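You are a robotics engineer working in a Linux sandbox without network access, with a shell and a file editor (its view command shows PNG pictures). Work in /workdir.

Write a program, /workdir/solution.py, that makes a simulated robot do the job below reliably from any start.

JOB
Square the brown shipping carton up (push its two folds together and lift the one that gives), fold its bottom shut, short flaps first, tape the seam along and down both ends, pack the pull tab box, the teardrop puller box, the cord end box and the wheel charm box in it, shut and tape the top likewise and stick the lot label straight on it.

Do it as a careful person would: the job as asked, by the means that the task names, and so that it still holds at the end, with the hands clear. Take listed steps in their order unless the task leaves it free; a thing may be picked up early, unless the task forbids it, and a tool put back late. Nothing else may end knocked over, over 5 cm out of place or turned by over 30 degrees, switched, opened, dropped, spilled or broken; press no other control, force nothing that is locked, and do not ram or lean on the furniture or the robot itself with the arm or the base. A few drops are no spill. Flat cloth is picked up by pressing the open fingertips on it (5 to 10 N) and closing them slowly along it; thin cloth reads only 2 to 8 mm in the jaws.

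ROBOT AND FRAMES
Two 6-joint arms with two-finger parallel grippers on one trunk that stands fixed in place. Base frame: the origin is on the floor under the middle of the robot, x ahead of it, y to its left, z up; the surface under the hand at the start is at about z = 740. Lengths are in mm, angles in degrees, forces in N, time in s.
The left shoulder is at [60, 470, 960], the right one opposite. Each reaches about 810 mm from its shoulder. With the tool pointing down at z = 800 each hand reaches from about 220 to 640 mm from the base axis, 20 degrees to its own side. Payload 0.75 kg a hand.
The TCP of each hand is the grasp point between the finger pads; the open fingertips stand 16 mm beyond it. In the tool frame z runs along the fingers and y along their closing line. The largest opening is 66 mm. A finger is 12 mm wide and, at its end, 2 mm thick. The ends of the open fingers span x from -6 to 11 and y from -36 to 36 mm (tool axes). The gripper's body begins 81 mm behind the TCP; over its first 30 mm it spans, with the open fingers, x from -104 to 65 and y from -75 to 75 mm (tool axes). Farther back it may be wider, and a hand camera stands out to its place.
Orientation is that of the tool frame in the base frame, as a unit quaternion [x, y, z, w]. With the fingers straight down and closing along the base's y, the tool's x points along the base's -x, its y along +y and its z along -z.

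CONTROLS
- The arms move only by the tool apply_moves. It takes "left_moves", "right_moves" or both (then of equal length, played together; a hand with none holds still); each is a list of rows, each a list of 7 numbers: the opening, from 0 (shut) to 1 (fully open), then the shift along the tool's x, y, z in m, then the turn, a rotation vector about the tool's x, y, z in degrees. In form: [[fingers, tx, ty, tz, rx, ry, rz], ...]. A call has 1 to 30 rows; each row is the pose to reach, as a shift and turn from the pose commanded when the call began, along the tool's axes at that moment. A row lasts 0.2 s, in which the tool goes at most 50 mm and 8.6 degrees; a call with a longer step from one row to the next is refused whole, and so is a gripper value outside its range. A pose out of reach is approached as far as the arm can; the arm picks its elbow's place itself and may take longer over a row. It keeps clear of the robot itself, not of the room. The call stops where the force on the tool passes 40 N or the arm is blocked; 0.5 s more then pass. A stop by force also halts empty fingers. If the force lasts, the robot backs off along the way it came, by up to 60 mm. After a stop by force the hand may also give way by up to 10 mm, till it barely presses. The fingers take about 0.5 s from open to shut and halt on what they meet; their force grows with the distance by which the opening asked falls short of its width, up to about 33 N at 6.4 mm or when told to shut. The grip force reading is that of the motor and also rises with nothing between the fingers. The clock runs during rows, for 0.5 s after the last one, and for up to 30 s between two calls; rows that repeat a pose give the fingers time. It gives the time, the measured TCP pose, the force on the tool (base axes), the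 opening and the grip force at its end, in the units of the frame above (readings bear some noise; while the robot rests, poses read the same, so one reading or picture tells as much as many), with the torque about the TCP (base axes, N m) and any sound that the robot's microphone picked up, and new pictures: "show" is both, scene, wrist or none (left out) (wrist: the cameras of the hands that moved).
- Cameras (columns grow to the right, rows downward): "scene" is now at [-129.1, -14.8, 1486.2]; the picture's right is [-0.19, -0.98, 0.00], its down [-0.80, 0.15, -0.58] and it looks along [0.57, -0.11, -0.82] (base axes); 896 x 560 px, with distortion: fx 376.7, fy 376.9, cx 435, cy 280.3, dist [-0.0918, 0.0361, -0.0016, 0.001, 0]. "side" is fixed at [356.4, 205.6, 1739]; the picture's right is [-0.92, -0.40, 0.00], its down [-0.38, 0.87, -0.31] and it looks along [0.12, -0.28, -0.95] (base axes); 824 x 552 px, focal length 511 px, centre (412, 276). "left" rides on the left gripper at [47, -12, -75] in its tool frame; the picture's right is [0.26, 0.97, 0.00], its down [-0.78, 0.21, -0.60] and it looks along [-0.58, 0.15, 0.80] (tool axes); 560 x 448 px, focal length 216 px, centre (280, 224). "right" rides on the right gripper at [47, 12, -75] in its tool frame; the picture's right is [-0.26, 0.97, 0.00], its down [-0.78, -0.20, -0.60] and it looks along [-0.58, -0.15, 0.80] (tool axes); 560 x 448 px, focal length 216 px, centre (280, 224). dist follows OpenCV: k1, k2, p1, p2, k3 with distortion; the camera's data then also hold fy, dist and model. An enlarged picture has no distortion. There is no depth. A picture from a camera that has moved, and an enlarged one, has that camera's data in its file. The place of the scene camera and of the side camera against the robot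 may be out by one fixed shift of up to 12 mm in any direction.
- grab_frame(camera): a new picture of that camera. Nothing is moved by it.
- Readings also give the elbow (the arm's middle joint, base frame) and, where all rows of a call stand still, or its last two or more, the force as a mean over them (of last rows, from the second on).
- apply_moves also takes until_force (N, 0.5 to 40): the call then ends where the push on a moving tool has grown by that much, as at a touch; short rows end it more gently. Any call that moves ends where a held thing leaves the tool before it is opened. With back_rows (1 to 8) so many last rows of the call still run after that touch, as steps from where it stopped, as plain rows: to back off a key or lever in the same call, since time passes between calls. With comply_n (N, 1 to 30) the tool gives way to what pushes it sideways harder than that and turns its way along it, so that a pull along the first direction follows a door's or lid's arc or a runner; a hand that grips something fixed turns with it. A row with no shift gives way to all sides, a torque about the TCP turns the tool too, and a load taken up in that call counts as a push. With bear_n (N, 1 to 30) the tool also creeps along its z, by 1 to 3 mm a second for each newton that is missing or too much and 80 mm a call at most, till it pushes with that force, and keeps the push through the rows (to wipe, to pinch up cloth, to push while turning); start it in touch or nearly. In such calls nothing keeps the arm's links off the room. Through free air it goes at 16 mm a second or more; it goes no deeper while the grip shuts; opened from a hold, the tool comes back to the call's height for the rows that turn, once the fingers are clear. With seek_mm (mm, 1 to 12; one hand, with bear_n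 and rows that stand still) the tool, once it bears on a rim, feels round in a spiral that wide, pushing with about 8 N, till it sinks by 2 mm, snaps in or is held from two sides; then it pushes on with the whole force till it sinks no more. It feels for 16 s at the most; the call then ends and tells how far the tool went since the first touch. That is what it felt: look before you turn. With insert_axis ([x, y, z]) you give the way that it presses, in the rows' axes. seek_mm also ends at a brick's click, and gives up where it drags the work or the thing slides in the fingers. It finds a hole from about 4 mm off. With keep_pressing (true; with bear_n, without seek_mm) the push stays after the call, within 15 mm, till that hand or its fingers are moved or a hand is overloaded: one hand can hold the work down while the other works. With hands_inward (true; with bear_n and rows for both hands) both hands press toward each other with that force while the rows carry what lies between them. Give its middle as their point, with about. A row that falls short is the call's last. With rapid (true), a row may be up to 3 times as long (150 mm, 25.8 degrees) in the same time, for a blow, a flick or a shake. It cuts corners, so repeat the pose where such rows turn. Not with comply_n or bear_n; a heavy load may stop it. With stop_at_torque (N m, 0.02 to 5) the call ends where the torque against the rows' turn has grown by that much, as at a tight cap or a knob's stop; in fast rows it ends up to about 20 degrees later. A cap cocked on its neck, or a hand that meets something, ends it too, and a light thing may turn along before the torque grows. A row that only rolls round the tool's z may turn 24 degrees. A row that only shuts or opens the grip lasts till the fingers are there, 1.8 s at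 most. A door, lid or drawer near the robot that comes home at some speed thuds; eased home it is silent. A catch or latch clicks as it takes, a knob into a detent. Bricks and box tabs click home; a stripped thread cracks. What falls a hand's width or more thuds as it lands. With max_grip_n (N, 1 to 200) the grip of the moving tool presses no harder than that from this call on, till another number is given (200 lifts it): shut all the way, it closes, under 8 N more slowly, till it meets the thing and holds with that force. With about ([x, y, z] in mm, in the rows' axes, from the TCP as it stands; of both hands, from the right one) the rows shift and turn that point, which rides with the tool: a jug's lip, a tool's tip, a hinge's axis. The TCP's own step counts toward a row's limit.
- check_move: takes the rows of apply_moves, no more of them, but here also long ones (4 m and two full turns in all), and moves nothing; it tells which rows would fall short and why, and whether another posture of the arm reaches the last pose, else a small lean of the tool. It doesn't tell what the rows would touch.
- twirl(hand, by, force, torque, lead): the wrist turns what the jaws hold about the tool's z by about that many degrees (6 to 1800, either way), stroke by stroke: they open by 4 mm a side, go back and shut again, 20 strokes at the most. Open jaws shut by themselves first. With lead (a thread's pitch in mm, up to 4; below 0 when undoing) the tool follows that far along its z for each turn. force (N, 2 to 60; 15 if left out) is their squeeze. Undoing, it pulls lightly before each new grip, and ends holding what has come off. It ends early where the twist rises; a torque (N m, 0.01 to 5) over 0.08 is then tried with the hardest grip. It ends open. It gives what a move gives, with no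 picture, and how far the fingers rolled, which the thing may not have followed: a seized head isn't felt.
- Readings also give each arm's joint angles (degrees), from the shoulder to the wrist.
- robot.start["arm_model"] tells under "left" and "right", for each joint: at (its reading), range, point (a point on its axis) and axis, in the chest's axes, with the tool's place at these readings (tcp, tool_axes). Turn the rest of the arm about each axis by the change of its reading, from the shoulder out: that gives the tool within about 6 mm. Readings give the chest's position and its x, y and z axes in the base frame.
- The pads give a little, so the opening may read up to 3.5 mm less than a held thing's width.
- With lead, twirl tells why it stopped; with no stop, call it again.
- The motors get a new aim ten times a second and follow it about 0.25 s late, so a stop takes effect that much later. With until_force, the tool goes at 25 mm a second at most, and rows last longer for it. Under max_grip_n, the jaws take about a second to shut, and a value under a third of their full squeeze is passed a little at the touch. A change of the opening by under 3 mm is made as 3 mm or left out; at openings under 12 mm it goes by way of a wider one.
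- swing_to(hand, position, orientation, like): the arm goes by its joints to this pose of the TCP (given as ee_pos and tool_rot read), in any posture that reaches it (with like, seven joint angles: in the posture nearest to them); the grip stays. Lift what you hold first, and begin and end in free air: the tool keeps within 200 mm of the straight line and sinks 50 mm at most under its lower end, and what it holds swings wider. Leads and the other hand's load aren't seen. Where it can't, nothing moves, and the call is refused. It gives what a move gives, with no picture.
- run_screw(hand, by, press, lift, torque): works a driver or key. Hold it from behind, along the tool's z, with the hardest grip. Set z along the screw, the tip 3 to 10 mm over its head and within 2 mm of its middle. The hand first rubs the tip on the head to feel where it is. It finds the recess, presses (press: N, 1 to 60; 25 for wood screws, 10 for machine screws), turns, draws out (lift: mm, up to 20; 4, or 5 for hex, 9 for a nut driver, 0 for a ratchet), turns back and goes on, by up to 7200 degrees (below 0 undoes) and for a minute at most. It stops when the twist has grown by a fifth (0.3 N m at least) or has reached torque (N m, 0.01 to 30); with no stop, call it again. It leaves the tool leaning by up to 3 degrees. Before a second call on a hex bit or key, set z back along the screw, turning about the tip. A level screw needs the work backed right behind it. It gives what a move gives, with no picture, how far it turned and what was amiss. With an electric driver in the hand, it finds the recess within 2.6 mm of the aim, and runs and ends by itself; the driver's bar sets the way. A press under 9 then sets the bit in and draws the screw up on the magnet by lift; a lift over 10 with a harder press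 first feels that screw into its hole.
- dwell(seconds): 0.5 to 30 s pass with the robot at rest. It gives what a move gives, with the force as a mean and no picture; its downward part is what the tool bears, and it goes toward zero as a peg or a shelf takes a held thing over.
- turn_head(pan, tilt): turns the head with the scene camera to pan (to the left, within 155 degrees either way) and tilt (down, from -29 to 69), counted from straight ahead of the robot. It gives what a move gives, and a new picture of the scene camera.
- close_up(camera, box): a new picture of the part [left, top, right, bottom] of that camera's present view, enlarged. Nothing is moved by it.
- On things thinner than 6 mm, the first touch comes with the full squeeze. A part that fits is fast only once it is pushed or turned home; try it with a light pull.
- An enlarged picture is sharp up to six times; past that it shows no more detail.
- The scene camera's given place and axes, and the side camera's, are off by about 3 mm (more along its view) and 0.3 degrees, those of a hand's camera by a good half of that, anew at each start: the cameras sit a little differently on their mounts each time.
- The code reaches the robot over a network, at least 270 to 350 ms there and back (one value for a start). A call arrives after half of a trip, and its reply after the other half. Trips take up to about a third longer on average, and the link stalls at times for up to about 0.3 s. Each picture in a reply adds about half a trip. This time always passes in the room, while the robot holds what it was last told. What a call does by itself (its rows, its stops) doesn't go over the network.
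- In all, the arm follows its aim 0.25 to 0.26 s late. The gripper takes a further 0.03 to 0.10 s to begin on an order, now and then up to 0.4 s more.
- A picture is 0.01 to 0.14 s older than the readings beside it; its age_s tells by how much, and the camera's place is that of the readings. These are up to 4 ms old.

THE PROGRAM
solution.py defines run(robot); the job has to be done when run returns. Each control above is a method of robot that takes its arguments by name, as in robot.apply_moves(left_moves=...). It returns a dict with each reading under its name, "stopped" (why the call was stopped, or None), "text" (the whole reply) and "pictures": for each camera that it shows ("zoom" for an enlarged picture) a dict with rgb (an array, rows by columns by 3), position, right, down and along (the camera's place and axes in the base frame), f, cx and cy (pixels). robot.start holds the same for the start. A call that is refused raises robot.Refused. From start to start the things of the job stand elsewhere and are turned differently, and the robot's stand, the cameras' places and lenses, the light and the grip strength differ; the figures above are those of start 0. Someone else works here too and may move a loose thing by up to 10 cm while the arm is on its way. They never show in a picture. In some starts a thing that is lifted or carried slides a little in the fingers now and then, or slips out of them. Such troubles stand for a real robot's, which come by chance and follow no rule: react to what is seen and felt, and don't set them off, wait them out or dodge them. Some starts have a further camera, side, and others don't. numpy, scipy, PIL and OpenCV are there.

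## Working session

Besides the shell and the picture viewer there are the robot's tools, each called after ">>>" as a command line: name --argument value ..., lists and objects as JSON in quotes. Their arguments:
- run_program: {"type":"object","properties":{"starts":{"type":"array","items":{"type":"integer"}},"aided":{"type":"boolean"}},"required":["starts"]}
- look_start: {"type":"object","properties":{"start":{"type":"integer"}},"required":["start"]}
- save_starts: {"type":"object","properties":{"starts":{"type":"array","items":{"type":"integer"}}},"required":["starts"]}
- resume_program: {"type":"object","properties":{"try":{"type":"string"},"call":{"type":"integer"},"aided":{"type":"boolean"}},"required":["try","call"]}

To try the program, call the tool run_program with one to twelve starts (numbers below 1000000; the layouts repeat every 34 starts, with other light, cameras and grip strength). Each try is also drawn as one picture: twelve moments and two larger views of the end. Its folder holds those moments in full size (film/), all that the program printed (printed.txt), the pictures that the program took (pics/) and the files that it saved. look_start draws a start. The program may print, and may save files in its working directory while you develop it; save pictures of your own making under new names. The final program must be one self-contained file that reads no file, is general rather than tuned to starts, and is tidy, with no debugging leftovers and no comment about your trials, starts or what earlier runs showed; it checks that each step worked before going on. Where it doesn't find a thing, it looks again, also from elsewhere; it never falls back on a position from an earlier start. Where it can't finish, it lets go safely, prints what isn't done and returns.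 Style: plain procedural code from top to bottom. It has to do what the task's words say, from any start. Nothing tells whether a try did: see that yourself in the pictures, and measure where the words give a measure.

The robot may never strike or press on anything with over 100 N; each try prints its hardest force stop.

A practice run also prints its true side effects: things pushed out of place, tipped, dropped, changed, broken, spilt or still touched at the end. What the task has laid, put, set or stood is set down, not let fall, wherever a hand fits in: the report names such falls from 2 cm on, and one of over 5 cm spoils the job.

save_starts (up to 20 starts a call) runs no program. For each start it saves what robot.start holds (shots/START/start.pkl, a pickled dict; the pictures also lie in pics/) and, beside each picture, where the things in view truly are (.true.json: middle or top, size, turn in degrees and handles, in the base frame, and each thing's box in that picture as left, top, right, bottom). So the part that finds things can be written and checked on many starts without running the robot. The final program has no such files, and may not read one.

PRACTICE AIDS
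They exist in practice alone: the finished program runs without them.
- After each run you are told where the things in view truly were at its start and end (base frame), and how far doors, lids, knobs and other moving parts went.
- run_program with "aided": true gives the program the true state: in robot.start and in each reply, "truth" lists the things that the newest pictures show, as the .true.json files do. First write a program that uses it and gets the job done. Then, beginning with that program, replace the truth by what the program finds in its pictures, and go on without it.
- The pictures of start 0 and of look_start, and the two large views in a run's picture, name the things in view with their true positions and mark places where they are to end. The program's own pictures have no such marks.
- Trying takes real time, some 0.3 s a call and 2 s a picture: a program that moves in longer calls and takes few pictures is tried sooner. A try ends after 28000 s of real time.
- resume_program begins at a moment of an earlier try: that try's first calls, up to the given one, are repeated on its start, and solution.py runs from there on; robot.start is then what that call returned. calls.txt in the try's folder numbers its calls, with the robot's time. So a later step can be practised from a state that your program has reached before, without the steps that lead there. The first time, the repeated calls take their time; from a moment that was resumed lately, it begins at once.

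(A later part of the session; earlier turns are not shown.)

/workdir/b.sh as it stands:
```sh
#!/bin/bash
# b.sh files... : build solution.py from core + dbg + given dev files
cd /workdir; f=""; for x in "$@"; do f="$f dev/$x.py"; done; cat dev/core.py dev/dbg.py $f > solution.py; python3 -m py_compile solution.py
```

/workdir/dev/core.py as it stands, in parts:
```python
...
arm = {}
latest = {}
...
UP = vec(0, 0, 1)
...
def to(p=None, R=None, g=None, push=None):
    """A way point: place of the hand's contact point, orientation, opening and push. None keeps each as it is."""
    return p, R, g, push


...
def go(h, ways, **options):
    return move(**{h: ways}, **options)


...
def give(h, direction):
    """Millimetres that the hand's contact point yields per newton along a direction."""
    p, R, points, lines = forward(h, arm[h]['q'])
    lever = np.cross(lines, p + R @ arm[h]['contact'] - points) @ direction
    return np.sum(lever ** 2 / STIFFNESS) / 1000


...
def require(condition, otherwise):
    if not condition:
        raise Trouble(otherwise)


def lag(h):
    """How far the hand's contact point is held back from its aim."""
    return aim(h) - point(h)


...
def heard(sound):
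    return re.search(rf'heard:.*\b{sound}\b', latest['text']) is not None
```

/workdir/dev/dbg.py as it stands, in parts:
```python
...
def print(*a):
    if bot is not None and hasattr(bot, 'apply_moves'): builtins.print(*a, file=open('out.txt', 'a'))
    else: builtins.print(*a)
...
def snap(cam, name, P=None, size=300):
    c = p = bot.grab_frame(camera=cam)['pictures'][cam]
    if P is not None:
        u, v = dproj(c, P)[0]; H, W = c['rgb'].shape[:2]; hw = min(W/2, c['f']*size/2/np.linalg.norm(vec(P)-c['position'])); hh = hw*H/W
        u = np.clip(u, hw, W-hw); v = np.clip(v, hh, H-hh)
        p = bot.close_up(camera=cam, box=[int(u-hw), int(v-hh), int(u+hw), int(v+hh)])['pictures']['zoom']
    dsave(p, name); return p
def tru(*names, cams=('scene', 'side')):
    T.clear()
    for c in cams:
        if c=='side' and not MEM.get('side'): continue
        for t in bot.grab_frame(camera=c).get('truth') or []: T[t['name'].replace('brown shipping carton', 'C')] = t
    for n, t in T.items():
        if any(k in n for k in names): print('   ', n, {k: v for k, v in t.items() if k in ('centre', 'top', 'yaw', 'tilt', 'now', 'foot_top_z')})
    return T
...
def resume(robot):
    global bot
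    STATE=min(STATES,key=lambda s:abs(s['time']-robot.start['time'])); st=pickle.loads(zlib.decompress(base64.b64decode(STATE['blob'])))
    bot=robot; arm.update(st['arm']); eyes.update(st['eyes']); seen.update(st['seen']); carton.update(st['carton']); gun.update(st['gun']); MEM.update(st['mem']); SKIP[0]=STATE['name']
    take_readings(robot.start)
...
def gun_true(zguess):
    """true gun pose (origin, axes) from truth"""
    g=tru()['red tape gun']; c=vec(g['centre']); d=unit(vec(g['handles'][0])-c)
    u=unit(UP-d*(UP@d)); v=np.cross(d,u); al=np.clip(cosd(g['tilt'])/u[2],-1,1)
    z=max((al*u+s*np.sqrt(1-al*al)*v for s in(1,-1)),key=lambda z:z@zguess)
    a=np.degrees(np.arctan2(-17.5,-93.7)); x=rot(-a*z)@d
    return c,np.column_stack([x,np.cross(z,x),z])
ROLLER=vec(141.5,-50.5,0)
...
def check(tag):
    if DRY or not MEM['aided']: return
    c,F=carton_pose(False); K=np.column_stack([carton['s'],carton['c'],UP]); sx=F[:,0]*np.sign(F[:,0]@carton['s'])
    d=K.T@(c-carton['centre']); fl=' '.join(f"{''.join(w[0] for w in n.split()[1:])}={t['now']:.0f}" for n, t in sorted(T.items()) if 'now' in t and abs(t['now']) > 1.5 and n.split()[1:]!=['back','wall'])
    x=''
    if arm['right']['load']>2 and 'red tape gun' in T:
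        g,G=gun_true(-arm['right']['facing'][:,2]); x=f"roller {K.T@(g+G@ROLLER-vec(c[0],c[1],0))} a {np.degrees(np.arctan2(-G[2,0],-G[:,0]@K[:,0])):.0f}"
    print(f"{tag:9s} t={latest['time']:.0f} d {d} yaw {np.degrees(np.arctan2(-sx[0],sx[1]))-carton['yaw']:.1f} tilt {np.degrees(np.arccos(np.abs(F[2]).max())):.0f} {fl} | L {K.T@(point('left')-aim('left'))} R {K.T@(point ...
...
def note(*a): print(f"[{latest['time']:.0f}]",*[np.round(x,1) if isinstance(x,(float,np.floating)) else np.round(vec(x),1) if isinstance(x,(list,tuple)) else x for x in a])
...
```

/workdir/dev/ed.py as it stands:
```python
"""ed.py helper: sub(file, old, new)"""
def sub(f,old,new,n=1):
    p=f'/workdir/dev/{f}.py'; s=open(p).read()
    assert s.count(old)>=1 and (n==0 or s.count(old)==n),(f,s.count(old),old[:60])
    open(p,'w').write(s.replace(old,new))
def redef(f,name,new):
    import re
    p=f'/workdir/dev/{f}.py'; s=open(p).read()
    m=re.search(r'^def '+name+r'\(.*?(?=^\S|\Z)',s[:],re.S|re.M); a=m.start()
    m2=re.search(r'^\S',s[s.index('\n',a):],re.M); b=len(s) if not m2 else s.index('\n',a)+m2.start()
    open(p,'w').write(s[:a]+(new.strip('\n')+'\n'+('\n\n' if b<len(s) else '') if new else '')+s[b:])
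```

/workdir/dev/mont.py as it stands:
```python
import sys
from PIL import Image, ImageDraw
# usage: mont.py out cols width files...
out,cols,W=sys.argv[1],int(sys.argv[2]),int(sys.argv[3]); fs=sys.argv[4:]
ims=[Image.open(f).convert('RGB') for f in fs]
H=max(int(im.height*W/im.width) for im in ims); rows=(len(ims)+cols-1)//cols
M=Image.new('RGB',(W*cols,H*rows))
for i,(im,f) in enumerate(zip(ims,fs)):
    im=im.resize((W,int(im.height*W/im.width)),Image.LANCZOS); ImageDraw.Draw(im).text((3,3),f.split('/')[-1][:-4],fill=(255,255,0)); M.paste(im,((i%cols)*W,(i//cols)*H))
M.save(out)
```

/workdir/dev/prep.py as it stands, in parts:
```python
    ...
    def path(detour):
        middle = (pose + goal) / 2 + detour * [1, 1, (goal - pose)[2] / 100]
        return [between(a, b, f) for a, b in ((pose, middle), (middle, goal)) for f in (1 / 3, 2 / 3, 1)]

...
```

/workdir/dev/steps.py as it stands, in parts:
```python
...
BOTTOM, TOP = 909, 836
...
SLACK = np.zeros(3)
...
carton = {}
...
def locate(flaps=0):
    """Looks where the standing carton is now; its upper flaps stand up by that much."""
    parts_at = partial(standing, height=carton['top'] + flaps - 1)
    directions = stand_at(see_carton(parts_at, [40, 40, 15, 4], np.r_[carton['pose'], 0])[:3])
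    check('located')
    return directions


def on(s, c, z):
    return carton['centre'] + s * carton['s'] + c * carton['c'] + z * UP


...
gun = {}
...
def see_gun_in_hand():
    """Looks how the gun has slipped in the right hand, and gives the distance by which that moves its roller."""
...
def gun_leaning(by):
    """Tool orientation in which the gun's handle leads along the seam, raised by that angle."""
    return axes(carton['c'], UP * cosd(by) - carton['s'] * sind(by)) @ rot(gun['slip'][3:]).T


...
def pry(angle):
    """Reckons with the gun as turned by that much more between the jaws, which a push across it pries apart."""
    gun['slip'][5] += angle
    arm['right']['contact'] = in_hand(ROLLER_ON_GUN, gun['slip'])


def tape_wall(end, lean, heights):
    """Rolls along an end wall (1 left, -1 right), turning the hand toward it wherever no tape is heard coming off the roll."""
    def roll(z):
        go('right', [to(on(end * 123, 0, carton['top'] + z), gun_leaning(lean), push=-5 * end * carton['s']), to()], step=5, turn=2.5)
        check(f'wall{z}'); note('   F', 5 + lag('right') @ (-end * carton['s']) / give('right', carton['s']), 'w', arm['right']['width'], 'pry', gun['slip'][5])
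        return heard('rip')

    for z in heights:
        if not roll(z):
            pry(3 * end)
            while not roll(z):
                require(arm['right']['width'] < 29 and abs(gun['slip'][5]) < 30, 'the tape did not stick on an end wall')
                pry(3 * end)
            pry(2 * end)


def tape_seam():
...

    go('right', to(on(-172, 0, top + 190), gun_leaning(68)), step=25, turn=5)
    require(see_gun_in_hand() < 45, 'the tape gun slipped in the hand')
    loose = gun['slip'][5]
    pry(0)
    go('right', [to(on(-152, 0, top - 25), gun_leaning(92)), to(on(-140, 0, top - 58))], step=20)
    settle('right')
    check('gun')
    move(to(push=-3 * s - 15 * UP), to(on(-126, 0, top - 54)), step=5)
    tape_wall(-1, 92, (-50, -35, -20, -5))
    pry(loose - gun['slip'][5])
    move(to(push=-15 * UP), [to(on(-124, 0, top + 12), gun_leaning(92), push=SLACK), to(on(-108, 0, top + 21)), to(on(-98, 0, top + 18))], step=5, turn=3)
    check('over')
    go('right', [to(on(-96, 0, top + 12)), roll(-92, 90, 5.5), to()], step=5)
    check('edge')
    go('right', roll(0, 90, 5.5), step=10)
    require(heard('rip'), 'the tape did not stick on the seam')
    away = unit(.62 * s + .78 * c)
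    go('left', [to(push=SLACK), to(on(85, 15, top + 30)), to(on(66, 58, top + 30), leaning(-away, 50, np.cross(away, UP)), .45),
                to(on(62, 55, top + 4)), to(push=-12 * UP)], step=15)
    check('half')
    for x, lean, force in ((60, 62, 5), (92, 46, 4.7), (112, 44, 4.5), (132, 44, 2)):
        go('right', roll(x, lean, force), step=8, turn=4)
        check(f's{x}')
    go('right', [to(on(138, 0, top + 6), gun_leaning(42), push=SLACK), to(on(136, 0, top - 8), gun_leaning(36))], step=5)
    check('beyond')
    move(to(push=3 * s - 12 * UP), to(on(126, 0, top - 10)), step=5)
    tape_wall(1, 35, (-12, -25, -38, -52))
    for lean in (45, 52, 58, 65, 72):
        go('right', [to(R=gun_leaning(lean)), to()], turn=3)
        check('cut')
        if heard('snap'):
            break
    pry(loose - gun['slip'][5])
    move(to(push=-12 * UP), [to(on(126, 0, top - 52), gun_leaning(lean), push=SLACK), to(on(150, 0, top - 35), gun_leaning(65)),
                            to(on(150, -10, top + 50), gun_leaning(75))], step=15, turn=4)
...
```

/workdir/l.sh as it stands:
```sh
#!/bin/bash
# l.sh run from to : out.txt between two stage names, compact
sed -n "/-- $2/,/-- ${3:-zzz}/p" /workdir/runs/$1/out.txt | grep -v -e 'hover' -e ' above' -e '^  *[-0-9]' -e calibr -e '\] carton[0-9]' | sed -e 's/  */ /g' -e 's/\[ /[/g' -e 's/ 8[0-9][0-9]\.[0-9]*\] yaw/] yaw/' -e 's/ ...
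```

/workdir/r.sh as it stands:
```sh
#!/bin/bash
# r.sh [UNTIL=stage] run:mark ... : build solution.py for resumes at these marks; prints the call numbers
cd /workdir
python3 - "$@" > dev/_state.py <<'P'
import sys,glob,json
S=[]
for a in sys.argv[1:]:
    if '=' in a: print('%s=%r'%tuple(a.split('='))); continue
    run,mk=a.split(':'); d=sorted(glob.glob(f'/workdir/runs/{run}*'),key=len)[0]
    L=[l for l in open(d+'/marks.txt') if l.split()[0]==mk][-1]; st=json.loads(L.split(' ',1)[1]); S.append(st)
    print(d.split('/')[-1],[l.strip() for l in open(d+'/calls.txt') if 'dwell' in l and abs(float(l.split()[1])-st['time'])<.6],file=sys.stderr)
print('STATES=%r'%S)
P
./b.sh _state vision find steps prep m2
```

```bash
cd /workdir; cat > k.sh <<'E'
#!/bin/bash
# k.sh run from [to]
./l.sh "$@" | sed -E 's/ (bbf|fbf|lbf|rbf)=90//g; s/ (btf|ftf|ltf|rtf)=90//g; s/ \| L \[[^]]*\]//'
E
chmod +x k.sh; ./k.sh 072_start6 tapeb; tail -12 runs/072_start6/log.txt | cut -c1-170
```

```text
[596] -- tapeb
located t=596 d [-1. 1.7] yaw -0.9 R [0.7 1.5 0.7] roller [-245.6 49.9 911.1] a 123
[605] gun03 [-2.3 -0.8 -2.3 -0.7 5.6 -0.5] share 0.65
[605] gun true roller [-176.5 -29.6 21.8] rot [0.6 5.3 -0.4] seen [-180.2 -31.2 20.7]
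gun t=614 d [-0.9 1.6] yaw -1.0 R [0.8 0.4 0.2] roller [-137. 2.4 853.1] a 93
wall-50 t=620 d [-1.5 1.8] yaw -0.9 R [7.8 -2.1 -0.4] roller [-125. 2.1 858. ] a 89
[620] F 3.8 w 22.6 pry -0.5
wall-50 t=623 d [-1.5 1.8] yaw -0.9 R [10.2 -1.1 1.6] roller [-126. 1.1 858.3] a 89
[623] F 3.4 w 23.5 pry -3.5
wall-50 t=627 d [-1.5 1.8] yaw -0.9 R [6.2 -1.3 0.7] roller [-127.8 -3. 857.6] a 89
[627] F 4.0 w 23.8 pry -6.5
wall-50 t=631 d [-1.5 1.8] yaw -0.9 R [4.4 -0.6 1.1] roller [-125.3 -5.6 858.5] a 90
[631] F 4.3 w 24.6 pry -9.5
wall-50 t=635 d [-1.5 1.8] yaw -0.9 R [3.9 -0.9 1.2] roller [-125.2 0.2 857.5] a 90
[635] F 4.4 w 25.5 pry -12.5
wall-50 t=639 d [-1.5 1.8] yaw -0.9 R [0.5 -0.7 0.9] roller [-125.2 1.1 857.2] a 91
[639] F 4.9 w 26.1 pry -15.5
wall-50 t=642 d [-1.4 1.9] yaw -0.9 R [-1.5 -0.7 0.6] roller [-125.3 1. 857.2] a 91
[642] F 5.2 w 27.0 pry -18.5
wall-50 t=646 d [-1.4 1.9] yaw -0.9 R [-3.5 -0.3 0.6] roller [-127.2 -1.4 856. ] a 91
[646] F 5.5 w 28.1 pry -21.5
wall-50 t=650 d [-1.4 1.9] yaw -0.9 R [-8.5 0. 0.5] roller [-126.2 -0.1 856.8] a 91
[650] F 6.3 w 28.7 pry -24.5
wall-50 t=654 d [-1.3 1.8] yaw -0.8 R [-14.3 1.4 -0.1] roller [-124.7 4.9 857.3] a 93
[654] F 7.3 w 29.3 pry -27.5
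TROUBLE the tape did not stick on an end wall ['run:1887', 'job:1870', 'tape_seam:1260', 'tape_wall:1237', 'require:341']
614 tape_seam:1257 settle:309 r [426 -207 851] e[0.1 0.9 0.2] r[0 0 0] F[6 6 -10] w21.8 q[36 -4 140 -162 41 -10]
618 tape_seam:1259 l [346 -18 913] e[-1.8 2.1 -1.2] r[1 -0 -0] F[3 -5 23] w32.2 q[58 27 82 5 45 -12] | r [421 -194 855] e[0.2 -1.9 -0.7] r[-1 0 0] F[2 1 -13] w21.8 q[40 -
620 tape_seam:1260 tape_wall:1234 roll:1229 r [419 -191 859] e[-5 6.3 -0.4] r[1 1 0] F[4 -2 -14] w22.6 q[41 -5 138 -155 40 -14]
623 tape_seam:1260 tape_wall:1236 roll:1229 r [419 -191 859] e[-5.1 8.9 1.6] r[1 1 1] F[5 2 -8] w23.5 q[41 -5 138 -157 40 -10]
627 tape_seam:1260 tape_wall:1236 roll:1229 r [419 -191 859] e[-3.7 5.2 0.7] r[0 1 1] F[5 2 -12] w23.8 q[40 -5 138 -157 40 -8]
631 tape_seam:1260 tape_wall:1236 roll:1229 r [419 -191 859] e[-2.3 3.8 1.1] r[-0 0 1] F[7 2 -8] w24.6 q[40 -5 138 -157 40 -5]
635 tape_seam:1260 tape_wall:1236 roll:1229 r [419 -191 859] e[-2.4 3.2 1.2] r[0 0 1] F[7 2 -4] w25.5 q[40 -5 138 -157 40 -2]
639 tape_seam:1260 tape_wall:1236 roll:1229 r [419 -191 859] e[-0.9 0.2 0.9] r[-0 -0 0] F[6 -1 -2] w26.1 q[40 -5 139 -158 40 1]
642 tape_seam:1260 tape_wall:1236 roll:1229 r [419 -191 859] e[-0 -1.6 0.6] r[-1 -0 0] F[4 -1 -3] w27.0 q[40 -5 139 -158 40 4]
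646 tape_seam:1260 tape_wall:1236 roll:1229 r [419 -191 859] e[1.1 -3.3 0.6] r[-1 -1 0] F[1 -3 -0] w28.1 q[40 -5 139 -158 41 6]
650 tape_seam:1260 tape_wall:1236 roll:1229 r [419 -191 859] e[3.4 -7.8 0.5] r[-2 -1 0] F[3 -3 0] w28.7 q[40 -5 139 -158 41 8]
654 tape_seam:1260 tape_wall:1236 roll:1229 r [419 -191 859] e[7 -12.6 -0.1] r[-3 -2 0] F[2 -4 -1] w29.3 q[39 -5 139 -159 41 11]
```

```bash
cd /workdir; ls runs/072_start6 runs/072_start6/film | head -60; ls runs/067_start18/*.png | head -30; grep -n -B3 -A12 "rip" runs/043*/out.txt | head -70 | cut -c1-200
```

```text
runs/072_start6:
calls.txt
carton02.pkl
carton02.png
film
film.png
gun01.pkl
gun01.png
gun03.pkl
gun03.png
log.txt
marks.txt
out.txt
pics
printed.txt
solution.py

runs/072_start6/film:
00_563s.png
01_593s.png
02_599s.png
03_607s.png
04_620s.png
05_625s.png
06_629s.png
07_635s.png
08_640s.png
09_647s.png
10_652s.png
11_656s.png
runs/067_start18/carton01.png
runs/067_start18/carton02.png
runs/067_start18/carton03.png
runs/067_start18/carton04.png
runs/067_start18/carton05.png
runs/067_start18/carton06.png
runs/067_start18/carton07.png
runs/067_start18/carton08.png
runs/067_start18/carton09.png
runs/067_start18/carton11.png
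runs/067_start18/carton14.png
runs/067_start18/carton15.png
runs/067_start18/carton16.png
runs/067_start18/carton17.png
runs/067_start18/carton18.png
runs/067_start18/carton19.png
runs/067_start18/carton20.png
runs/067_start18/carton21.png
runs/067_start18/carton22.png
runs/067_start18/carton24.png
runs/067_start18/carton27.png
runs/067_start18/film.png
runs/067_start18/gun10.png
runs/067_start18/gun12.png
runs/067_start18/gun13.png
runs/067_start18/gun23.png
runs/067_start18/gun25.png
runs/067_start18/gun26.png
runs/067_start18/tapedb.png
runs/067_start18/tapedsb.png
6-  gun roller in hand [-181.3  -32.1   -0.6] rot [-0.6 -0.3  0.7] true roller [ 370.7 -179.2  881.2]
7-   near roller [-140.4   16.2  875.9] a 97 ax [ 11.4 -56.1  -1. ] F [ 1.9  8.  -7.5] err [ 1.3  0.2 -0.4] None []
8-   touch roller [-126.3   -4.5  875.7] a 97 ax [ -4.7 -57.1   0. ] F [-0.8 -8.9 -2.1] err [0.3 0.  0. ] None []
9:   >> heard: rip
10-   push roller [-126.     8.   878.2] a 95 ax [  2.8 -57.2  -2. ] F [ -4.  -11.1  -2.7] err [1.8 5.5 3.9] None []
11:   >> heard: rip
12-   890 roller [-125.1   -6.6  891.9] a 95 ax [ -6.7 -56.9  -1. ] F [  0.3  -3.  -13.3] err [-1.2 11.2  3.1] None []
13-   905 roller [-125.5    5.3  907.6] a 94 ax [  2.2 -57.2  -2. ] F [  0.9  -3.7 -12. ] err [ 0.  12.8  4.4] None []
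14-   915 roller [-101.4  -31.6  927.2] a 100 ax [-22.4 -52.7  -1.9] F [-0.4 -0.2 -9.9] err [-4.4 31.9 12.7] None []
15-   edge roller [-104.    -3.8  922. ] a 93 ax [ -0.4 -57.3   0. ] F [-0.9 -7.4 -0.8] err [-4.8 17.6 -0.4] None []
16:   >> heard: rip
17-   top roller [-102.6   -3.7  920.4] a 83 ax [  3.2 -57.2   2. ] F [ 1.1 -7.  11.8] err [-6.   3.3 -2.9] None []
18-   carton [378.3 -40.9 861.1] X [0.08, 1.0, 0.0] Z [-0.0, 0.0, -1.0] n9 e1.9 bbf=90 bw=93 fbf=90 ftf=2 lbf=90 lw=87 rbf=90
19:   >> heard: rip
20-   top roller [-66.1  -4.  920.2] a 81 ax [  2.3 -57.2   2. ] F [-0.8 -8.9 11.3] err [-7.3 -5.9 -2.4] None []
21-   carton [378.3 -40.7 861.1] X [0.08, 1.0, 0.0] Z [-0.0, 0.0, -1.0] n9 e1.8 bbf=90 bw=93 fbf=90 ftf=2 lbf=90 lw=87 rbf=90
22:   >> heard: rip, rip
23-   top roller [  2.5  -3.4 919.5] a 93 ax [  3.2 -57.2   2. ] F [-0.7 -7.8 10.8] err [-6.7  2.4 -3.1] None []
24-   carton [378.3 -40.7 861.1] X [0.08, 1.0, 0.0] Z [-0.0, 0.0, -1.0] n9 e1.8 bbf=90 bw=93 fbf=90 ftf=2 lbf=90 lw=87 rbf=90
25-      C {'centre': [303.0, -33.0, 861.0], 'size': [220.0, 91.0, 4.0], 'yaw': -94.0, 'tilt': 90, 'foot_top_z': [816.0, 907.0]}
26-      red tape gun {'centre': [372.0, -96.0, 1058.0], 'size': [307.0, 125.0, 58.0], 'yaw': 113.0, 'tilt': 88, 'foot_top_z': [900.0, 1216.0], 'handles': [[377.0, -85.0, 1153.0]]}
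```

View /workdir/runs/072_start6/film.png

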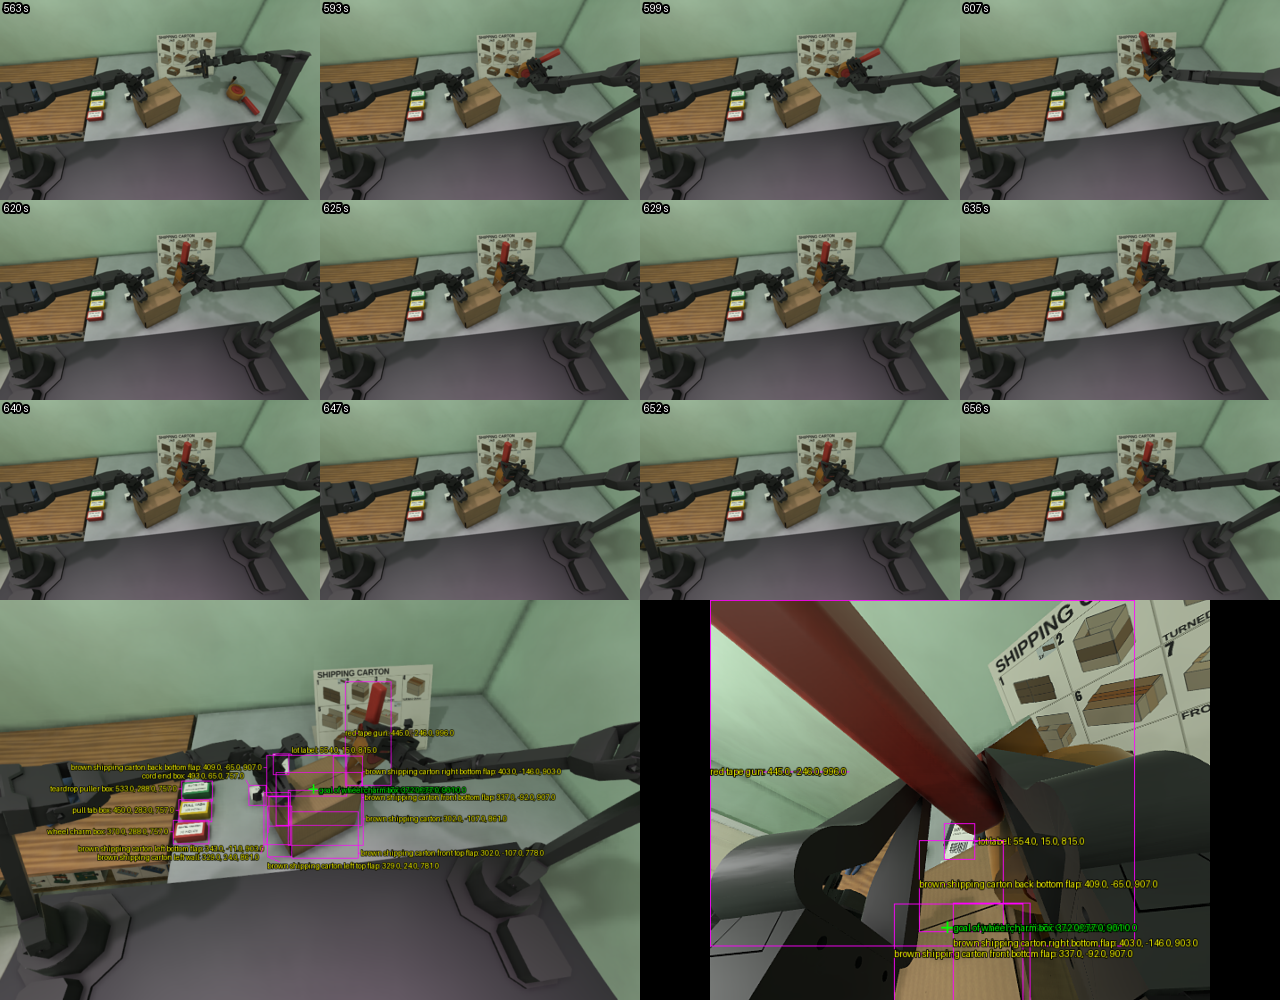

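```bash
cd /workdir; cat > dev/e37.py <<'E'


def run(robot):
    resume(robot); carton['top'] = top = BOTTOM
    a = arm['right']
    s, c = carton['s'], carton['c']
    def rp(tag, F):
        r = latest['text'].count('rip') - latest['text'].count('grip'); sn = heard('snap')
        tru(); g, G = gun_true(-a['facing'][:, 2]); K = np.column_stack([s, c, UP])
        print(tag, 'F %.1f' % (F + lag('right') @ s / give('right', s)), 'w', a['width'], 'roller', K.T @ (g + G @ ROLLER - carton['centre']), 'a %.0f' % np.degrees(np.arctan2(-G[2, 0], -G[:, 0] @ s)), 'RIP' * r, 'SNAP' * sn)
        return r
    s, c = locate()
    go('right', to(on(-172, 0, top + 190), gun_leaning(68)), step=25, turn=5)
    see_gun_in_hand(); pry(0)
    go('left', to(push=-3 * s - 15 * UP))
    got = 0
    for F, P in ((2, 0), (3.2, 0), (4.5, 4), (5, 4), (5.5, 4)):
        go('right', [to(on(-152, 0, top - 25), gun_leaning(93), push=SLACK), to(on(-140, 0, top - 58))], step=20)
        pry(-P)
        go('right', to(on(-126, 0, top - 56), gun_leaning(93)), step=5)
        print('=== F', F)
        for z in range(-54, 0, 6):
            go('right', [to(on(-123, 0, top + z), gun_leaning(93), push=F * s), to()], step=5)
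            got += rp(z, F)
        if got: break
        go('right', [to(push=SLACK), to(on(-150, 0, top - 6))], step=10)
    snap('right', 'w')
E
./r.sh 072_start6:tapeb; ./b.sh _state vision find steps prep e37
```

```text
072_start6 ['354 596.2 s dwell']
```

>>> resume_program --try "072_start6" --call 354 --aided true

```text
start 6: the program ran to its end; ended at 765 s after 206 calls; force stops 0; side effects: lot carton back bottom is still touched; lot carton front bottom is still touched; tape gun is still touched; picture: runs/073_start6/film.png
truly, at the start (base frame, mm): brown shipping carton middle [370.0, -240.0, 742.0], turned -90.0 degrees; pull tab box middle [265.0, -31.0, 757.0], turned 176.0 degrees; brown shipping carton inside top [330.0, -240.0, 818.0], turned -90.0 degrees; teardrop puller box middle [265.0, 91.0, 757.0], turned -38.0 degrees; cord end box middle [458.0, -63.0, 757.0], turned 121.0 degrees; wheel charm box middle [423.0, 71.0, 757.0], turned -21.0 degrees; lot label middle [554.0, 15.0, 815.0], turned -90.0 degrees; brown shipping carton left wall middle [370.0, -205.0, 748.0], turned to 2.0 degrees (shut 90.0, open 0.0); brown shipping carton back wall middle [370.0, -390.0, 751.0], turned to 178.0 degrees (shut 90.0, open 0.0); brown shipping carton front top flap middle [454.0, -240.0, 742.0], turned to 0.0 degrees (shut 90.0, open 0.0); brown shipping carton left top flap middle [450.0, -205.0, 748.0], turned to 0.0 degrees (shut 90.0, open 0.0); brown shipping carton back top flap middle [454.0, -390.0, 751.0], turned to 0.0 degrees (shut 90.0, open 0.0); brown shipping carton left bottom flap middle [290.0, -205.0, 748.0], turned to 0.0 degrees (shut 90.0, open 0.0); brown shipping carton front bottom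 flap middle [286.0, -240.0, 742.0], turned to 0.0 degrees (shut 90.0, open 0.0); brown shipping carton back bottom flap middle [286.0, -390.0, 751.0], turned to 0.0 degrees (shut 90.0, open 0.0); label feeder middle [580.0, 15.0, 777.0], turned -90.0 degrees
truly, at the end (base frame, mm): brown shipping carton middle [302.0, -107.0, 861.0], turned -67.0 degrees; pull tab box middle [450.0, 283.0, 757.0], turned -91.0 degrees; brown shipping carton inside top [372.0, -76.0, 901.0], turned -67.0 degrees; teardrop puller box middle [533.0, 288.0, 757.0], turned 90.0 degrees; cord end box middle [493.0, 65.0, 757.0], turned 103.0 degrees; wheel charm box middle [370.0, 288.0, 757.0], turned -90.0 degrees; lot label middle [554.0, 15.0, 815.0], turned -90.0 degrees; brown shipping carton left bottom flap middle [343.0, -11.0, 903.0], turned to 90.0 degrees (shut 90.0, open 0.0); red tape gun middle [445.0, -242.0, 1033.0], turned 155.0 degrees; brown shipping carton left wall middle [329.0, 25.0, 861.0], turned to 88.3 degrees (shut 90.0, open 0.0); brown shipping carton front bottom flap middle [337.0, -91.0, 907.0], turned to 90.3 degrees (shut 90.0, open 0.0); brown shipping carton back bottom flap middle [409.0, -65.0, 907.0], turned to 90.3 degrees (shut 90.0, open 0.0); brown shipping carton back wall middle [444.0, -49.0, 861.0], turned to 91.7 degrees (shut 90.0, open 0.0); brown shipping carton right bottom flap middle [403.0, -145.0, 903.0], turned to 90.4 degrees (shut 90.0, open 0.0); brown shipping carton left top flap middle [329.0, 24.0, 781.0], turned to 0.9 degrees (shut 90.0, open 0.0); brown shipping carton front top flap middle [302.0, -107.0, 778.0], turned to 0.4 degrees (shut 90.0, open 0.0)
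truly, parts that move: brown shipping carton left wall turns from 90 (shut) to 0 (open) degrees: 2 at the start, 2 to 88.3 on the way, 88.3 at the end; brown shipping carton back wall turns from 90 (shut) to 0 (open) degrees: 178 at the start, 91.7 to 178 on the way, 91.7 at the end; brown shipping carton front top flap turns from 90 (shut) to 0 (open) degrees: 0 at the start, 0 to 0.6 on the way, 0.4 at the end; brown shipping carton left top flap turns from 90 (shut) to 0 (open) degrees: 0 at the start, 0 to 1.1 on the way, 0.9 at the end; brown shipping carton back top flap turns from 90 (shut) to 0 (open) degrees: 0 at the start, 0 to 0 on the way, 0 at the end; brown shipping carton left bottom flap turns from 90 (shut) to 0 (open) degrees: 0 at the start, 0 to 90 on the way, 90 at the end; brown shipping carton front bottom flap turns from 90 (shut) to 0 (open) degrees: 0 at the start, 0 to 90.3 on the way, 90.3 at the end; brown shipping carton back bottom flap turns from 90 (shut) to 0 (open) degrees: 0 at the start, 0 to 90.3 on the way, 90.3 at the end
```

```bash
cd /workdir; grep -v '>>' runs/073_start6/out.txt | cut -c1-120
```

```text
[596] carton01 [370.6 -78.6  23.6  -2.6] share 0.77
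located   t=596 d [ -0.5   1.7 862.2] yaw -1.0 tilt 0 bbf=90 fbf=90 lbf=90 lw=88 rbf=90 | L [ 3.9 -0.8 -1. ] R [0.9 1.5 
[605] gun02 [-2.2 -0.8 -2.4 -0.7  5.6 -0.5] share 0.64
[605]   gun true roller [-176.7  -28.9   23.4] rot [-1.1  5.5 -0.7] seen [-180.1  -31.3   20.5]
=== F 2
-54 F 2.5 w 21.8 roller [-126.8    6.   856.8] a 91  
-48 F 2.3 w 21.8 roller [-127.1   -4.7  860.3] a 92  
-42 F 2.3 w 21.8 roller [-127.9    7.6  867. ] a 92  
-36 F 2.3 w 21.8 roller [-127.8   -0.8  872. ] a 92  
-30 F 2.3 w 21.8 roller [-126.3    3.1  878.2] a 92  
-24 F 2.3 w 21.8 roller [-126.     3.1  884.3] a 92  
-18 F 2.2 w 21.8 roller [-126.4    4.1  890.3] a 92  
-12 F 2.2 w 21.8 roller [-126.6   -2.7  895.6] a 92  
-6 F 2.2 w 21.8 roller [-128.7   -1.2  901. ] a 92  
=== F 3.2
-54 F 3.2 w 22.0 roller [-125.9    2.2  856.2] a 92  
-48 F 3.0 w 22.0 roller [-127.4    4.6  859.8] a 91  
-42 F 2.9 w 22.0 roller [-128.3    5.   864.2] a 91  
-36 F 2.7 w 22.0 roller [-127.9    3.3  870.8] a 91  
-30 F 2.7 w 22.0 roller [-127.9    3.3  876.8] a 91  
-24 F 2.7 w 22.0 roller [-127.     3.7  883.8] a 91  
-18 F 2.7 w 22.0 roller [-126.     4.1  889.8] a 91  
-12 F 2.6 w 22.0 roller [-127.4    4.6  894.8] a 91  
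-6 F 2.6 w 22.0 roller [-127.     3.7  899.8] a 91  
=== F 4.5
-54 F 4.2 w 22.9 roller [-125.9    3.2  852.7] a 91  
-48 F 3.7 w 23.2 roller [-127.     4.5  855.2] a 91  
-42 F 3.4 w 23.2 roller [-126.9    3.6  862.1] a 91  
-36 F 3.3 w 23.5 roller [-125.8   -3.8  868.3] a 91  
-30 F 3.2 w 23.5 roller [-125.1   -0.9  874.5] a 91  
-24 F 3.0 w 23.5 roller [-127.1   -2.4  878.8] a 90  
-18 F 3.0 w 23.5 roller [-126.9   -1.7  884.5] a 91  
-12 F 3.0 w 23.5 roller [-127.    -4.2  892.2] a 91  
-6 F 3.0 w 23.5 roller [-126.9   -1.7  898.5] a 91  
=== F 5
-54 F 4.6 w 24.1 roller [-128.     2.5  848. ] a 91  
-48 F 4.1 w 24.4 roller [-125.6    3.2  853.8] a 91  
-42 F 3.9 w 24.4 roller [-125.6    3.2  858.8] a 91  
-36 F 3.8 w 24.4 roller [-126.4   -0.4  864.5] a 91 RIP 
-30 F 3.6 w 24.6 roller [-126.1   -3.8  870.2] a 91  
-24 F 3.6 w 24.6 roller [-126.9   -1.7  875.5] a 91  
-18 F 3.5 w 24.6 roller [-126.9   -1.7  881.5] a 91  
-12 F 3.6 w 24.6 roller [-127.2   -3.3  885.3] a 91  
-6 F 3.5 w 24.6 roller [-126.4   -0.4  891.5] a 91 RIP 
```

```bash
cd /workdir; python3 - <<'E'
import sys; sys.path.insert(0,'dev')
from ed import *
redef('steps','tape_wall','''
def tape_wall(end, lean, heights):
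    """Rolls along an end wall (1 left, -1 right), turning the hand toward it until the roller presses hard enough."""
    way, stuck = -end * carton['s'], False
    for z in heights:
        for _ in range(9):
            go('right', [to(on(end * 123, 0, carton['top'] + z), gun_leaning(lean), push=5.5 * way), to()], step=5, turn=2.5)
            stuck |= heard('rip')
            missing = -lag('right') @ way / give('right', way) - (.3 if z == heights[0] else 1.1)
            check(f'wall{z}'); note('   F', 5.5 + lag('right') @ way / give('right', way), 'w', arm['right']['width'], 'pry', gun['slip'][5])
            if missing < 0 or arm['right']['width'] > 27.5:
                break
            pry(end * np.clip(4 * missing, 2, 5))
    require(stuck, 'the tape did not stick on an end wall')
''')
sub('steps','''to(on(-140, 0, top - 58))], step=20)''','''to(on(-140, 0, top - 54))], step=20)''')
sub('steps','''to(on(-126, 0, top - 54)), step=5)
    tape_wall(-1, 92, (-50, -35, -20, -5))''','''to(on(-126, 0, top - 50)), step=5)
    tape_wall(-1, 92, (-46, -30, -14, 2))''')
sub('steps','''[to(on(-124, 0, top + 12), gun_leaning(92), push=SLACK)''','''[to(on(-124, 0, top + 14), gun_leaning(92), push=SLACK)''')
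sub('steps','''(-12, -25, -38, -52)''','''(-12, -30, -52)''')
E
./r.sh UNTIL=flip 072_start6:tapeb
```

```text
072_start6 ['354 596.2 s dwell']
```

>>> resume_program --try "072_start6" --call 354 --aided true

```text
start 6: the program ran to its end; ended at 765 s after 161 calls; force stops 0; side effects: none; picture: runs/074_start6/film.png
truly, at the start (base frame, mm): brown shipping carton middle [370.0, -240.0, 742.0], turned -90.0 degrees; pull tab box middle [265.0, -31.0, 757.0], turned 176.0 degrees; brown shipping carton inside top [330.0, -240.0, 818.0], turned -90.0 degrees; teardrop puller box middle [265.0, 91.0, 757.0], turned -38.0 degrees; cord end box middle [458.0, -63.0, 757.0], turned 121.0 degrees; wheel charm box middle [423.0, 71.0, 757.0], turned -21.0 degrees; lot label middle [554.0, 15.0, 815.0], turned -90.0 degrees; brown shipping carton left wall middle [370.0, -205.0, 748.0], turned to 2.0 degrees (shut 90.0, open 0.0); brown shipping carton back wall middle [370.0, -390.0, 751.0], turned to 178.0 degrees (shut 90.0, open 0.0); brown shipping carton front top flap middle [454.0, -240.0, 742.0], turned to 0.0 degrees (shut 90.0, open 0.0); brown shipping carton left top flap middle [450.0, -205.0, 748.0], turned to 0.0 degrees (shut 90.0, open 0.0); brown shipping carton back top flap middle [454.0, -390.0, 751.0], turned to 0.0 degrees (shut 90.0, open 0.0); brown shipping carton left bottom flap middle [290.0, -205.0, 748.0], turned to 0.0 degrees (shut 90.0, open 0.0); brown shipping carton front bottom flap middle [286.0, -240.0, 742.0], turned to 0.0 degrees (shut 90.0, open 0.0); brown shipping carton back bottom flap middle [286.0, -390.0, 751.0], turned to 0.0 degrees (shut 90.0, open 0.0); label feeder middle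 [580.0, 15.0, 777.0], turned -90.0 degrees
truly, at the end (base frame, mm): brown shipping carton middle [303.0, -106.0, 861.0], turned -66.0 degrees; pull tab box middle [450.0, 283.0, 757.0], turned -91.0 degrees; brown shipping carton inside top [373.0, -76.0, 901.0], turned -66.0 degrees; teardrop puller box middle [533.0, 288.0, 757.0], turned 90.0 degrees; cord end box middle [493.0, 65.0, 757.0], turned 103.0 degrees; wheel charm box middle [370.0, 288.0, 757.0], turned -90.0 degrees; lot label middle [554.0, 15.0, 815.0], turned -90.0 degrees; red tape gun middle [411.0, -637.0, 769.0], turned 12.0 degrees; brown shipping carton right wall middle [419.0, -180.0, 861.0], turned to 88.4 degrees (shut 90.0, open 0.0); brown shipping carton right bottom flap middle [404.0, -145.0, 903.0], turned to 90.5 degrees (shut 90.0, open 0.0)
truly, parts that move: brown shipping carton left wall turns from 90 (shut) to 0 (open) degrees: 2 at the start, 2 to 88.4 on the way, 88.4 at the end; brown shipping carton back wall turns from 90 (shut) to 0 (open) degrees: 178 at the start, 91.6 to 178 on the way, 91.6 at the end; brown shipping carton front top flap turns from 90 (shut) to 0 (open) degrees: 0 at the start, 0 to 0.6 on the way, 0.5 at the end; brown shipping carton left top flap turns from 90 (shut) to 0 (open) degrees: 0 at the start, 0 to 1 on the way, 0.9 at the end; brown shipping carton back top flap turns from 90 (shut) to 0 (open) degrees: 0 at the start, 0 to 0 on the way, 0 at the end; brown shipping carton left bottom flap turns from 90 (shut) to 0 (open) degrees: 0 at the start, 0 to 90 on the way, 90 at the end; brown shipping carton front bottom flap turns from 90 (shut) to 0 (open) degrees: 0 at the start, 0 to 90.3 on the way, 90.2 at the end; brown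 shipping carton back bottom flap turns from 90 (shut) to 0 (open) degrees: 0 at the start, 0 to 90.3 on the way, 90.3 at the end
```

```bash
cd /workdir; ./k.sh 074_start6 tapeb | sed -E 's/ t=[0-9]+//'
```

```text
[596] -- tapeb
located d [-0.8 1.8] yaw -1.0 R [0.9 1.5 0.7] roller [-245.6 49.7 911.1] a 123
[605] gun02 [-2.3 -0.8 -2.3 -0.7 5.6 -0.4] share 0.63
[605] gun true roller [-176.3 -31.9 23.5] rot [-0.8 5.7 -0.3] seen [-180.2 -31.4 20.8]
gun d [-0.7 1.7] yaw -1.0 R [-0.3 -0.6 -0.2] roller [-138. -2.9 858.3] a 93
 >> heard: rip
wall-46 d [-1.3 1.9] yaw -0.9 R [10.3 -2.5 0.3] roller [-126.3 -5.3 862.4] a 89
[618] F 3.9 w 22.6 pry -0.4
wall-46 d [-1.3 1.9] yaw -0.9 R [11.1 -1.2 2.1] roller [-125.1 1.4 862.3] a 89
[622] F 3.7 w 24.1 pry -5.4
wall-46 d [-1.3 1.9] yaw -0.9 R [7.4 -0.9 1.9] roller [-126.3 -3.2 862.2] a 90
[626] F 4.3 w 25.2 pry -10.4
wall-46 d [-1.3 1.9] yaw -0.9 R [2.7 -1. 0.7] roller [-125.6 -4.9 860.8] a 90
[630] F 5.1 w 25.8 pry -13.9
wall-46 d [-1.3 1.9] yaw -0.9 R [1. -1.4 0.3] roller [-126. -5.8 861.2] a 91
[634] F 5.3 w 26.4 pry -15.9
 >> heard: rip
wall-30 d [-1.3 1.9] yaw -0.9 R [5.8 -1.7 -2.9] roller [-123.9 1.5 873.7] a 91
[638] F 4.6 w 27.0 pry -15.9
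 >> heard: rip
wall-14 d [-1.2 1.9] yaw -0.9 R [6.4 -2.5 -1.7] roller [-126.1 0.7 890.6] a 91
[642] F 4.5 w 27.0 pry -15.9
wall2 d [-1.2 1.9] yaw -0.9 R [6.3 -2.9 -3.4] roller [-124.8 -6.3 905.6] a 92
[647] F 4.6 w 27.0 pry -15.9
over d [-1.1 1.8] yaw -0.9 R [-3.1 2. 2.8] roller [-101.8 -1. 924.5] a 91
 >> heard: rip
edge d [-0.8 1.9] yaw -0.9 R [3.3 1.7 4.9] roller [-87.5 4.7 920. ] a 92
 >> heard: rip, rip
half d [-0.9 2.1] yaw -0.8 R [5.6 2.7 4.5] roller [8. 7.5 919.8] a 92
 >> heard: rip
s60 d [-0.7 2.2] yaw -0.7 R [-1.9 -5.8 -1.8] roller [41.7 -3. 919.7] a 57
 >> heard: rip
s92 d [-0.6 2.2] yaw -0.8 R [1.3 -8.7 -6.4] roller [75.4 -5. 921. ] a 41
 >> heard: rip
s112 d [-0.6 2.4] yaw -0.8 R [1.3 -7. -7.6] roller [95.3 -4.9 920.8] a 39
s132 d [-0.7 2.6] yaw -0.7 R [7.6 -2.2 -10.4] roller [138.5 0.1 903.8] a 47
beyond d [-0.7 2.6] yaw -0.7 R [0.6 7. 9.3] roller [134.4 10.1 902.9] a 37
wall-12 d [-0.5 2.8] yaw -0.5 R [-16.5 12.8 11.4] roller [125. 15.8 879.8] a 43
[694] F 2.8 w 24.1 pry -0.4
wall-12 d [-0.5 2.8] yaw -0.6 R [-14.2 12.5 11.6] roller [125.7 16.2 881.5] a 43
[698] F 3.1 w 25.5 pry 4.6
wall-12 d [-0.5 2.8] yaw -0.6 R [-10.3 12.1 10. ] roller [124.8 13.6 882.8] a 43
[702] F 3.8 w 26.7 pry 9.6
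wall-12 d [-0.5 2.8] yaw -0.6 R [-5.5 10.4 7.9] roller [124.9 13.7 883.8] a 42
[706] F 4.6 w 28.1 pry 14.6
 >> heard: rip
wall-30 d [-0.5 2.8] yaw -0.6 R [-5.8 6.8 11.1] roller [126. 11.3 867.6] a 41
[710] F 4.5 w 28.1 pry 14.6
wall-52 d [-0.6 3.] yaw -0.5 R [-5.8 6.2 11.3] roller [126.7 7.8 844.3] a 42
[715] F 4.5 w 28.1 pry 14.6
 >> heard: snap
cut d [-0.6 3.1] yaw -0.4 R [-7.9 6.4 7.4] roller [126.8 8.9 843.6] a 50
taped d [-0.6 2.8] yaw -0.6 R [-2.5 7.3 3.1] roller [185.8 3.1 950.1] a 85
[733] gun03 [-11.1 -0.3 -3.1 -0.8 6.5 1. ] share 0.54
[733] gun true roller [-191.9 -39. 29.4] rot [-2.3 6.7 2.1] seen [-187.8 -35.4 22.8]
[738] -- backb
```

```bash
cd /workdir; ls runs/074_start6/*.png; python3 dev/mont.py v/a.png 2 700 runs/074_start6/taped*.png; grep -E 'tape_(seam|wall)' runs/074_start6/log.txt | sed -E 's/tape_seam:[0-9]+ //' | tail -18 | cut -c1-150
```

```text
runs/074_start6/carton01.png
runs/074_start6/film.png
runs/074_start6/gun02.png
runs/074_start6/gun03.png
runs/074_start6/tapedb.png
runs/074_start6/tapedsb.png
663 r [370 -78 921] e[0.8 5 4.8] r[2 0 -1] F[-1 -7 6] w21.8 q[63 -2 119 -113 44 -53]
668 l [396 0 913] e[4.6 10.2 1.1] r[4 -3 -0] F[-2 2 31] w29.9 q[39 40 65 47 71 -95]
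672 r [346 -23 921] e[-4.6 -4.1 -1.8] r[-1 1 -0] F[0 -9 4] w22.9 q[80 19 92 -95 58 -97]
676 r [334 6 921] e[-8.5 -2.3 -6.4] r[-0 2 -0] F[-0 -13 2] w22.9 q[85 34 73 -90 64 -118]
680 r [326 24 921] e[-6.9 -1.6 -7.6] r[-0 2 -0] F[1 -16 1] w22.9 q[86 39 64 -89 66 -124]
684 r [318 43 921] e[-5.1 6.1 -10.4] r[2 1 0] F[1 -20 -4] w21.8 q[87 44 57 -89 66 -124]
688 r [316 46 901] e[6.2 3.3 9.3] r[1 -2 0] F[0 -22 -3] w21.8 q[88 52 47 -92 69 -134]
692 l [396 0 913] e[4.4 11 0.9] r[5 -5 -1] F[-4 -1 31] w29.0 q[39 40 65 46 71 -95] | r [320 37 899] e[3.9 4.7 5.2] r[0 -2 1] F[-1 29 -8] w21.8 q[88 50
694 tape_wall:1231 r [321 34 897] e[18.3 -10.1 11.4] r[-1 -3 -2] F[-3 -10 -2] w24.1 q[87 50 53 -94 70 -133]
698 tape_wall:1231 r [321 34 897] e[17.1 -8 11.6] r[-0 -3 -2] F[-0 -3 -3] w25.5 q[87 50 53 -94 70 -137]
702 tape_wall:1231 r [321 34 897] e[15.2 -4.6 10 ] r[2 -3 -2] F[-2 4 -2] w26.7 q[87 50 52 -94 70 -141]
706 tape_wall:1231 r [321 34 897] e[11.8 -0.9 7.9] r[2 -2 -2] F[-1 2 -2] w28.1 q[87 50 52 -94 70 -145]
710 tape_wall:1231 r [321 34 879] e[8.6 -2.6 11.1] r[1 -3 -1] F[-1 6 1] w28.1 q[88 51 54 -95 70 -143]
715 tape_wall:1231 r [321 34 857] e[8 -2.8 11.3] r[0 -3 -1] F[-2 5 1] w28.1 q[88 53 55 -96 70 -141]
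719 r [321 34 857] e[9 -4.8 7.4] r[-1 -3 -1] F[-2 28 -10] w28.4 q[87 46 65 -97 69 -130]
725 l [396 0 913] e[5.3 10.8 0.9] r[4 -5 -1] F[4 -4 33] w29.9 q[39 40 65 46 71 -96] | r [301 55 959] e[7.7 0.7 2.1] r[-1 -2 0] F[-0 11 -9] w24.6 q[84 
728 l [428 165 1009] e[1.6 2.9 -0.1] r[0 -0 0] F[16 -7 -0] w29.9 q[20 25 75 49 89 -103]
733 r [404 -206 969] e[2.3 -1.7 -3.3] r[-1 -0 0] F[7 9 -4] w22.0 q[41 -21 129 -126 21 -51]
```

View /workdir/v/a.png

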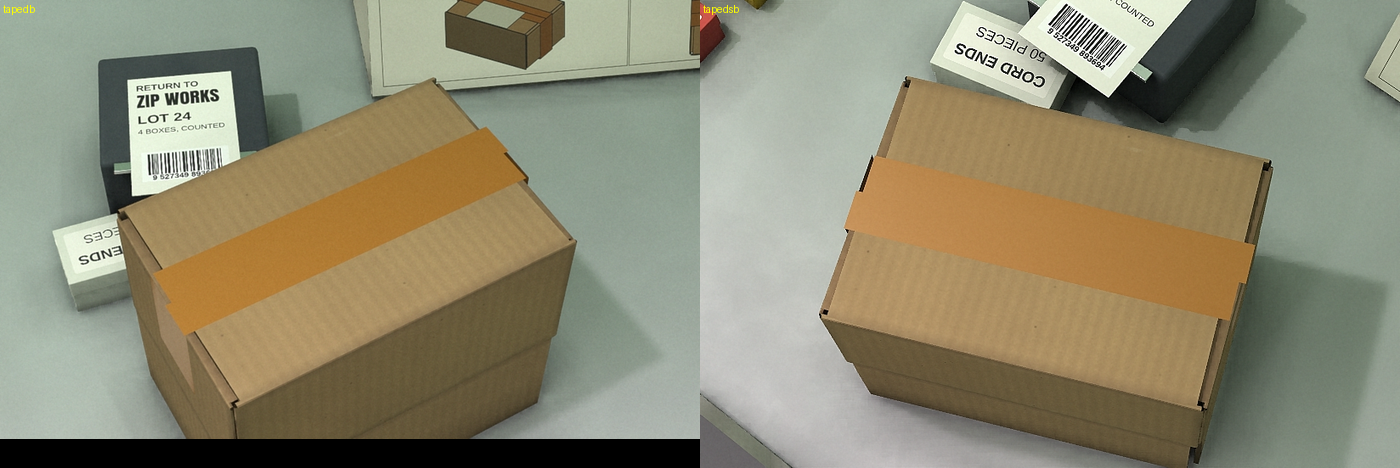

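```bash
cd /workdir
python3 - <<'E'
import numpy as np, cv2, glob
from PIL import Image
for f in glob.glob('runs/0*/taped[bt].png'):
    im=np.asarray(Image.open(f)).astype(np.float32)+4; im=cv2.GaussianBlur(im,(0,0),1)
    r,g,b=np.moveaxis(im,2,0); warm=np.log(g/b); red=np.log(r/g)
    m=(red>.04)&(warm>.2)
    h,e=np.histogram(warm[m],bins=np.arange(.2,1.6,.1)); print(f,h)
E
```

```text
runs/067_start0/tapedb.png [  1877 107372  50676    902    835   1525  37334    102      5      1
      0      0      0]
runs/074_start6/tapedb.png [  3321 128848  35368   1882   1577   6058  33073     27      4      0
      0      0      0]
runs/067_start18/tapedb.png [ 1745 74160 96260  1242   829  1008 33734  4368    29     1     0     0
     0]
runs/067_start18/tapedt.png [ 1680 85447 60927   886   783  1235 37604  1660     1     0     0     0
     0]
runs/069_start6/tapedb.png [  1459 136210  28632   1908   1632   6358  32713      0      0      0
      0      0      0]
```

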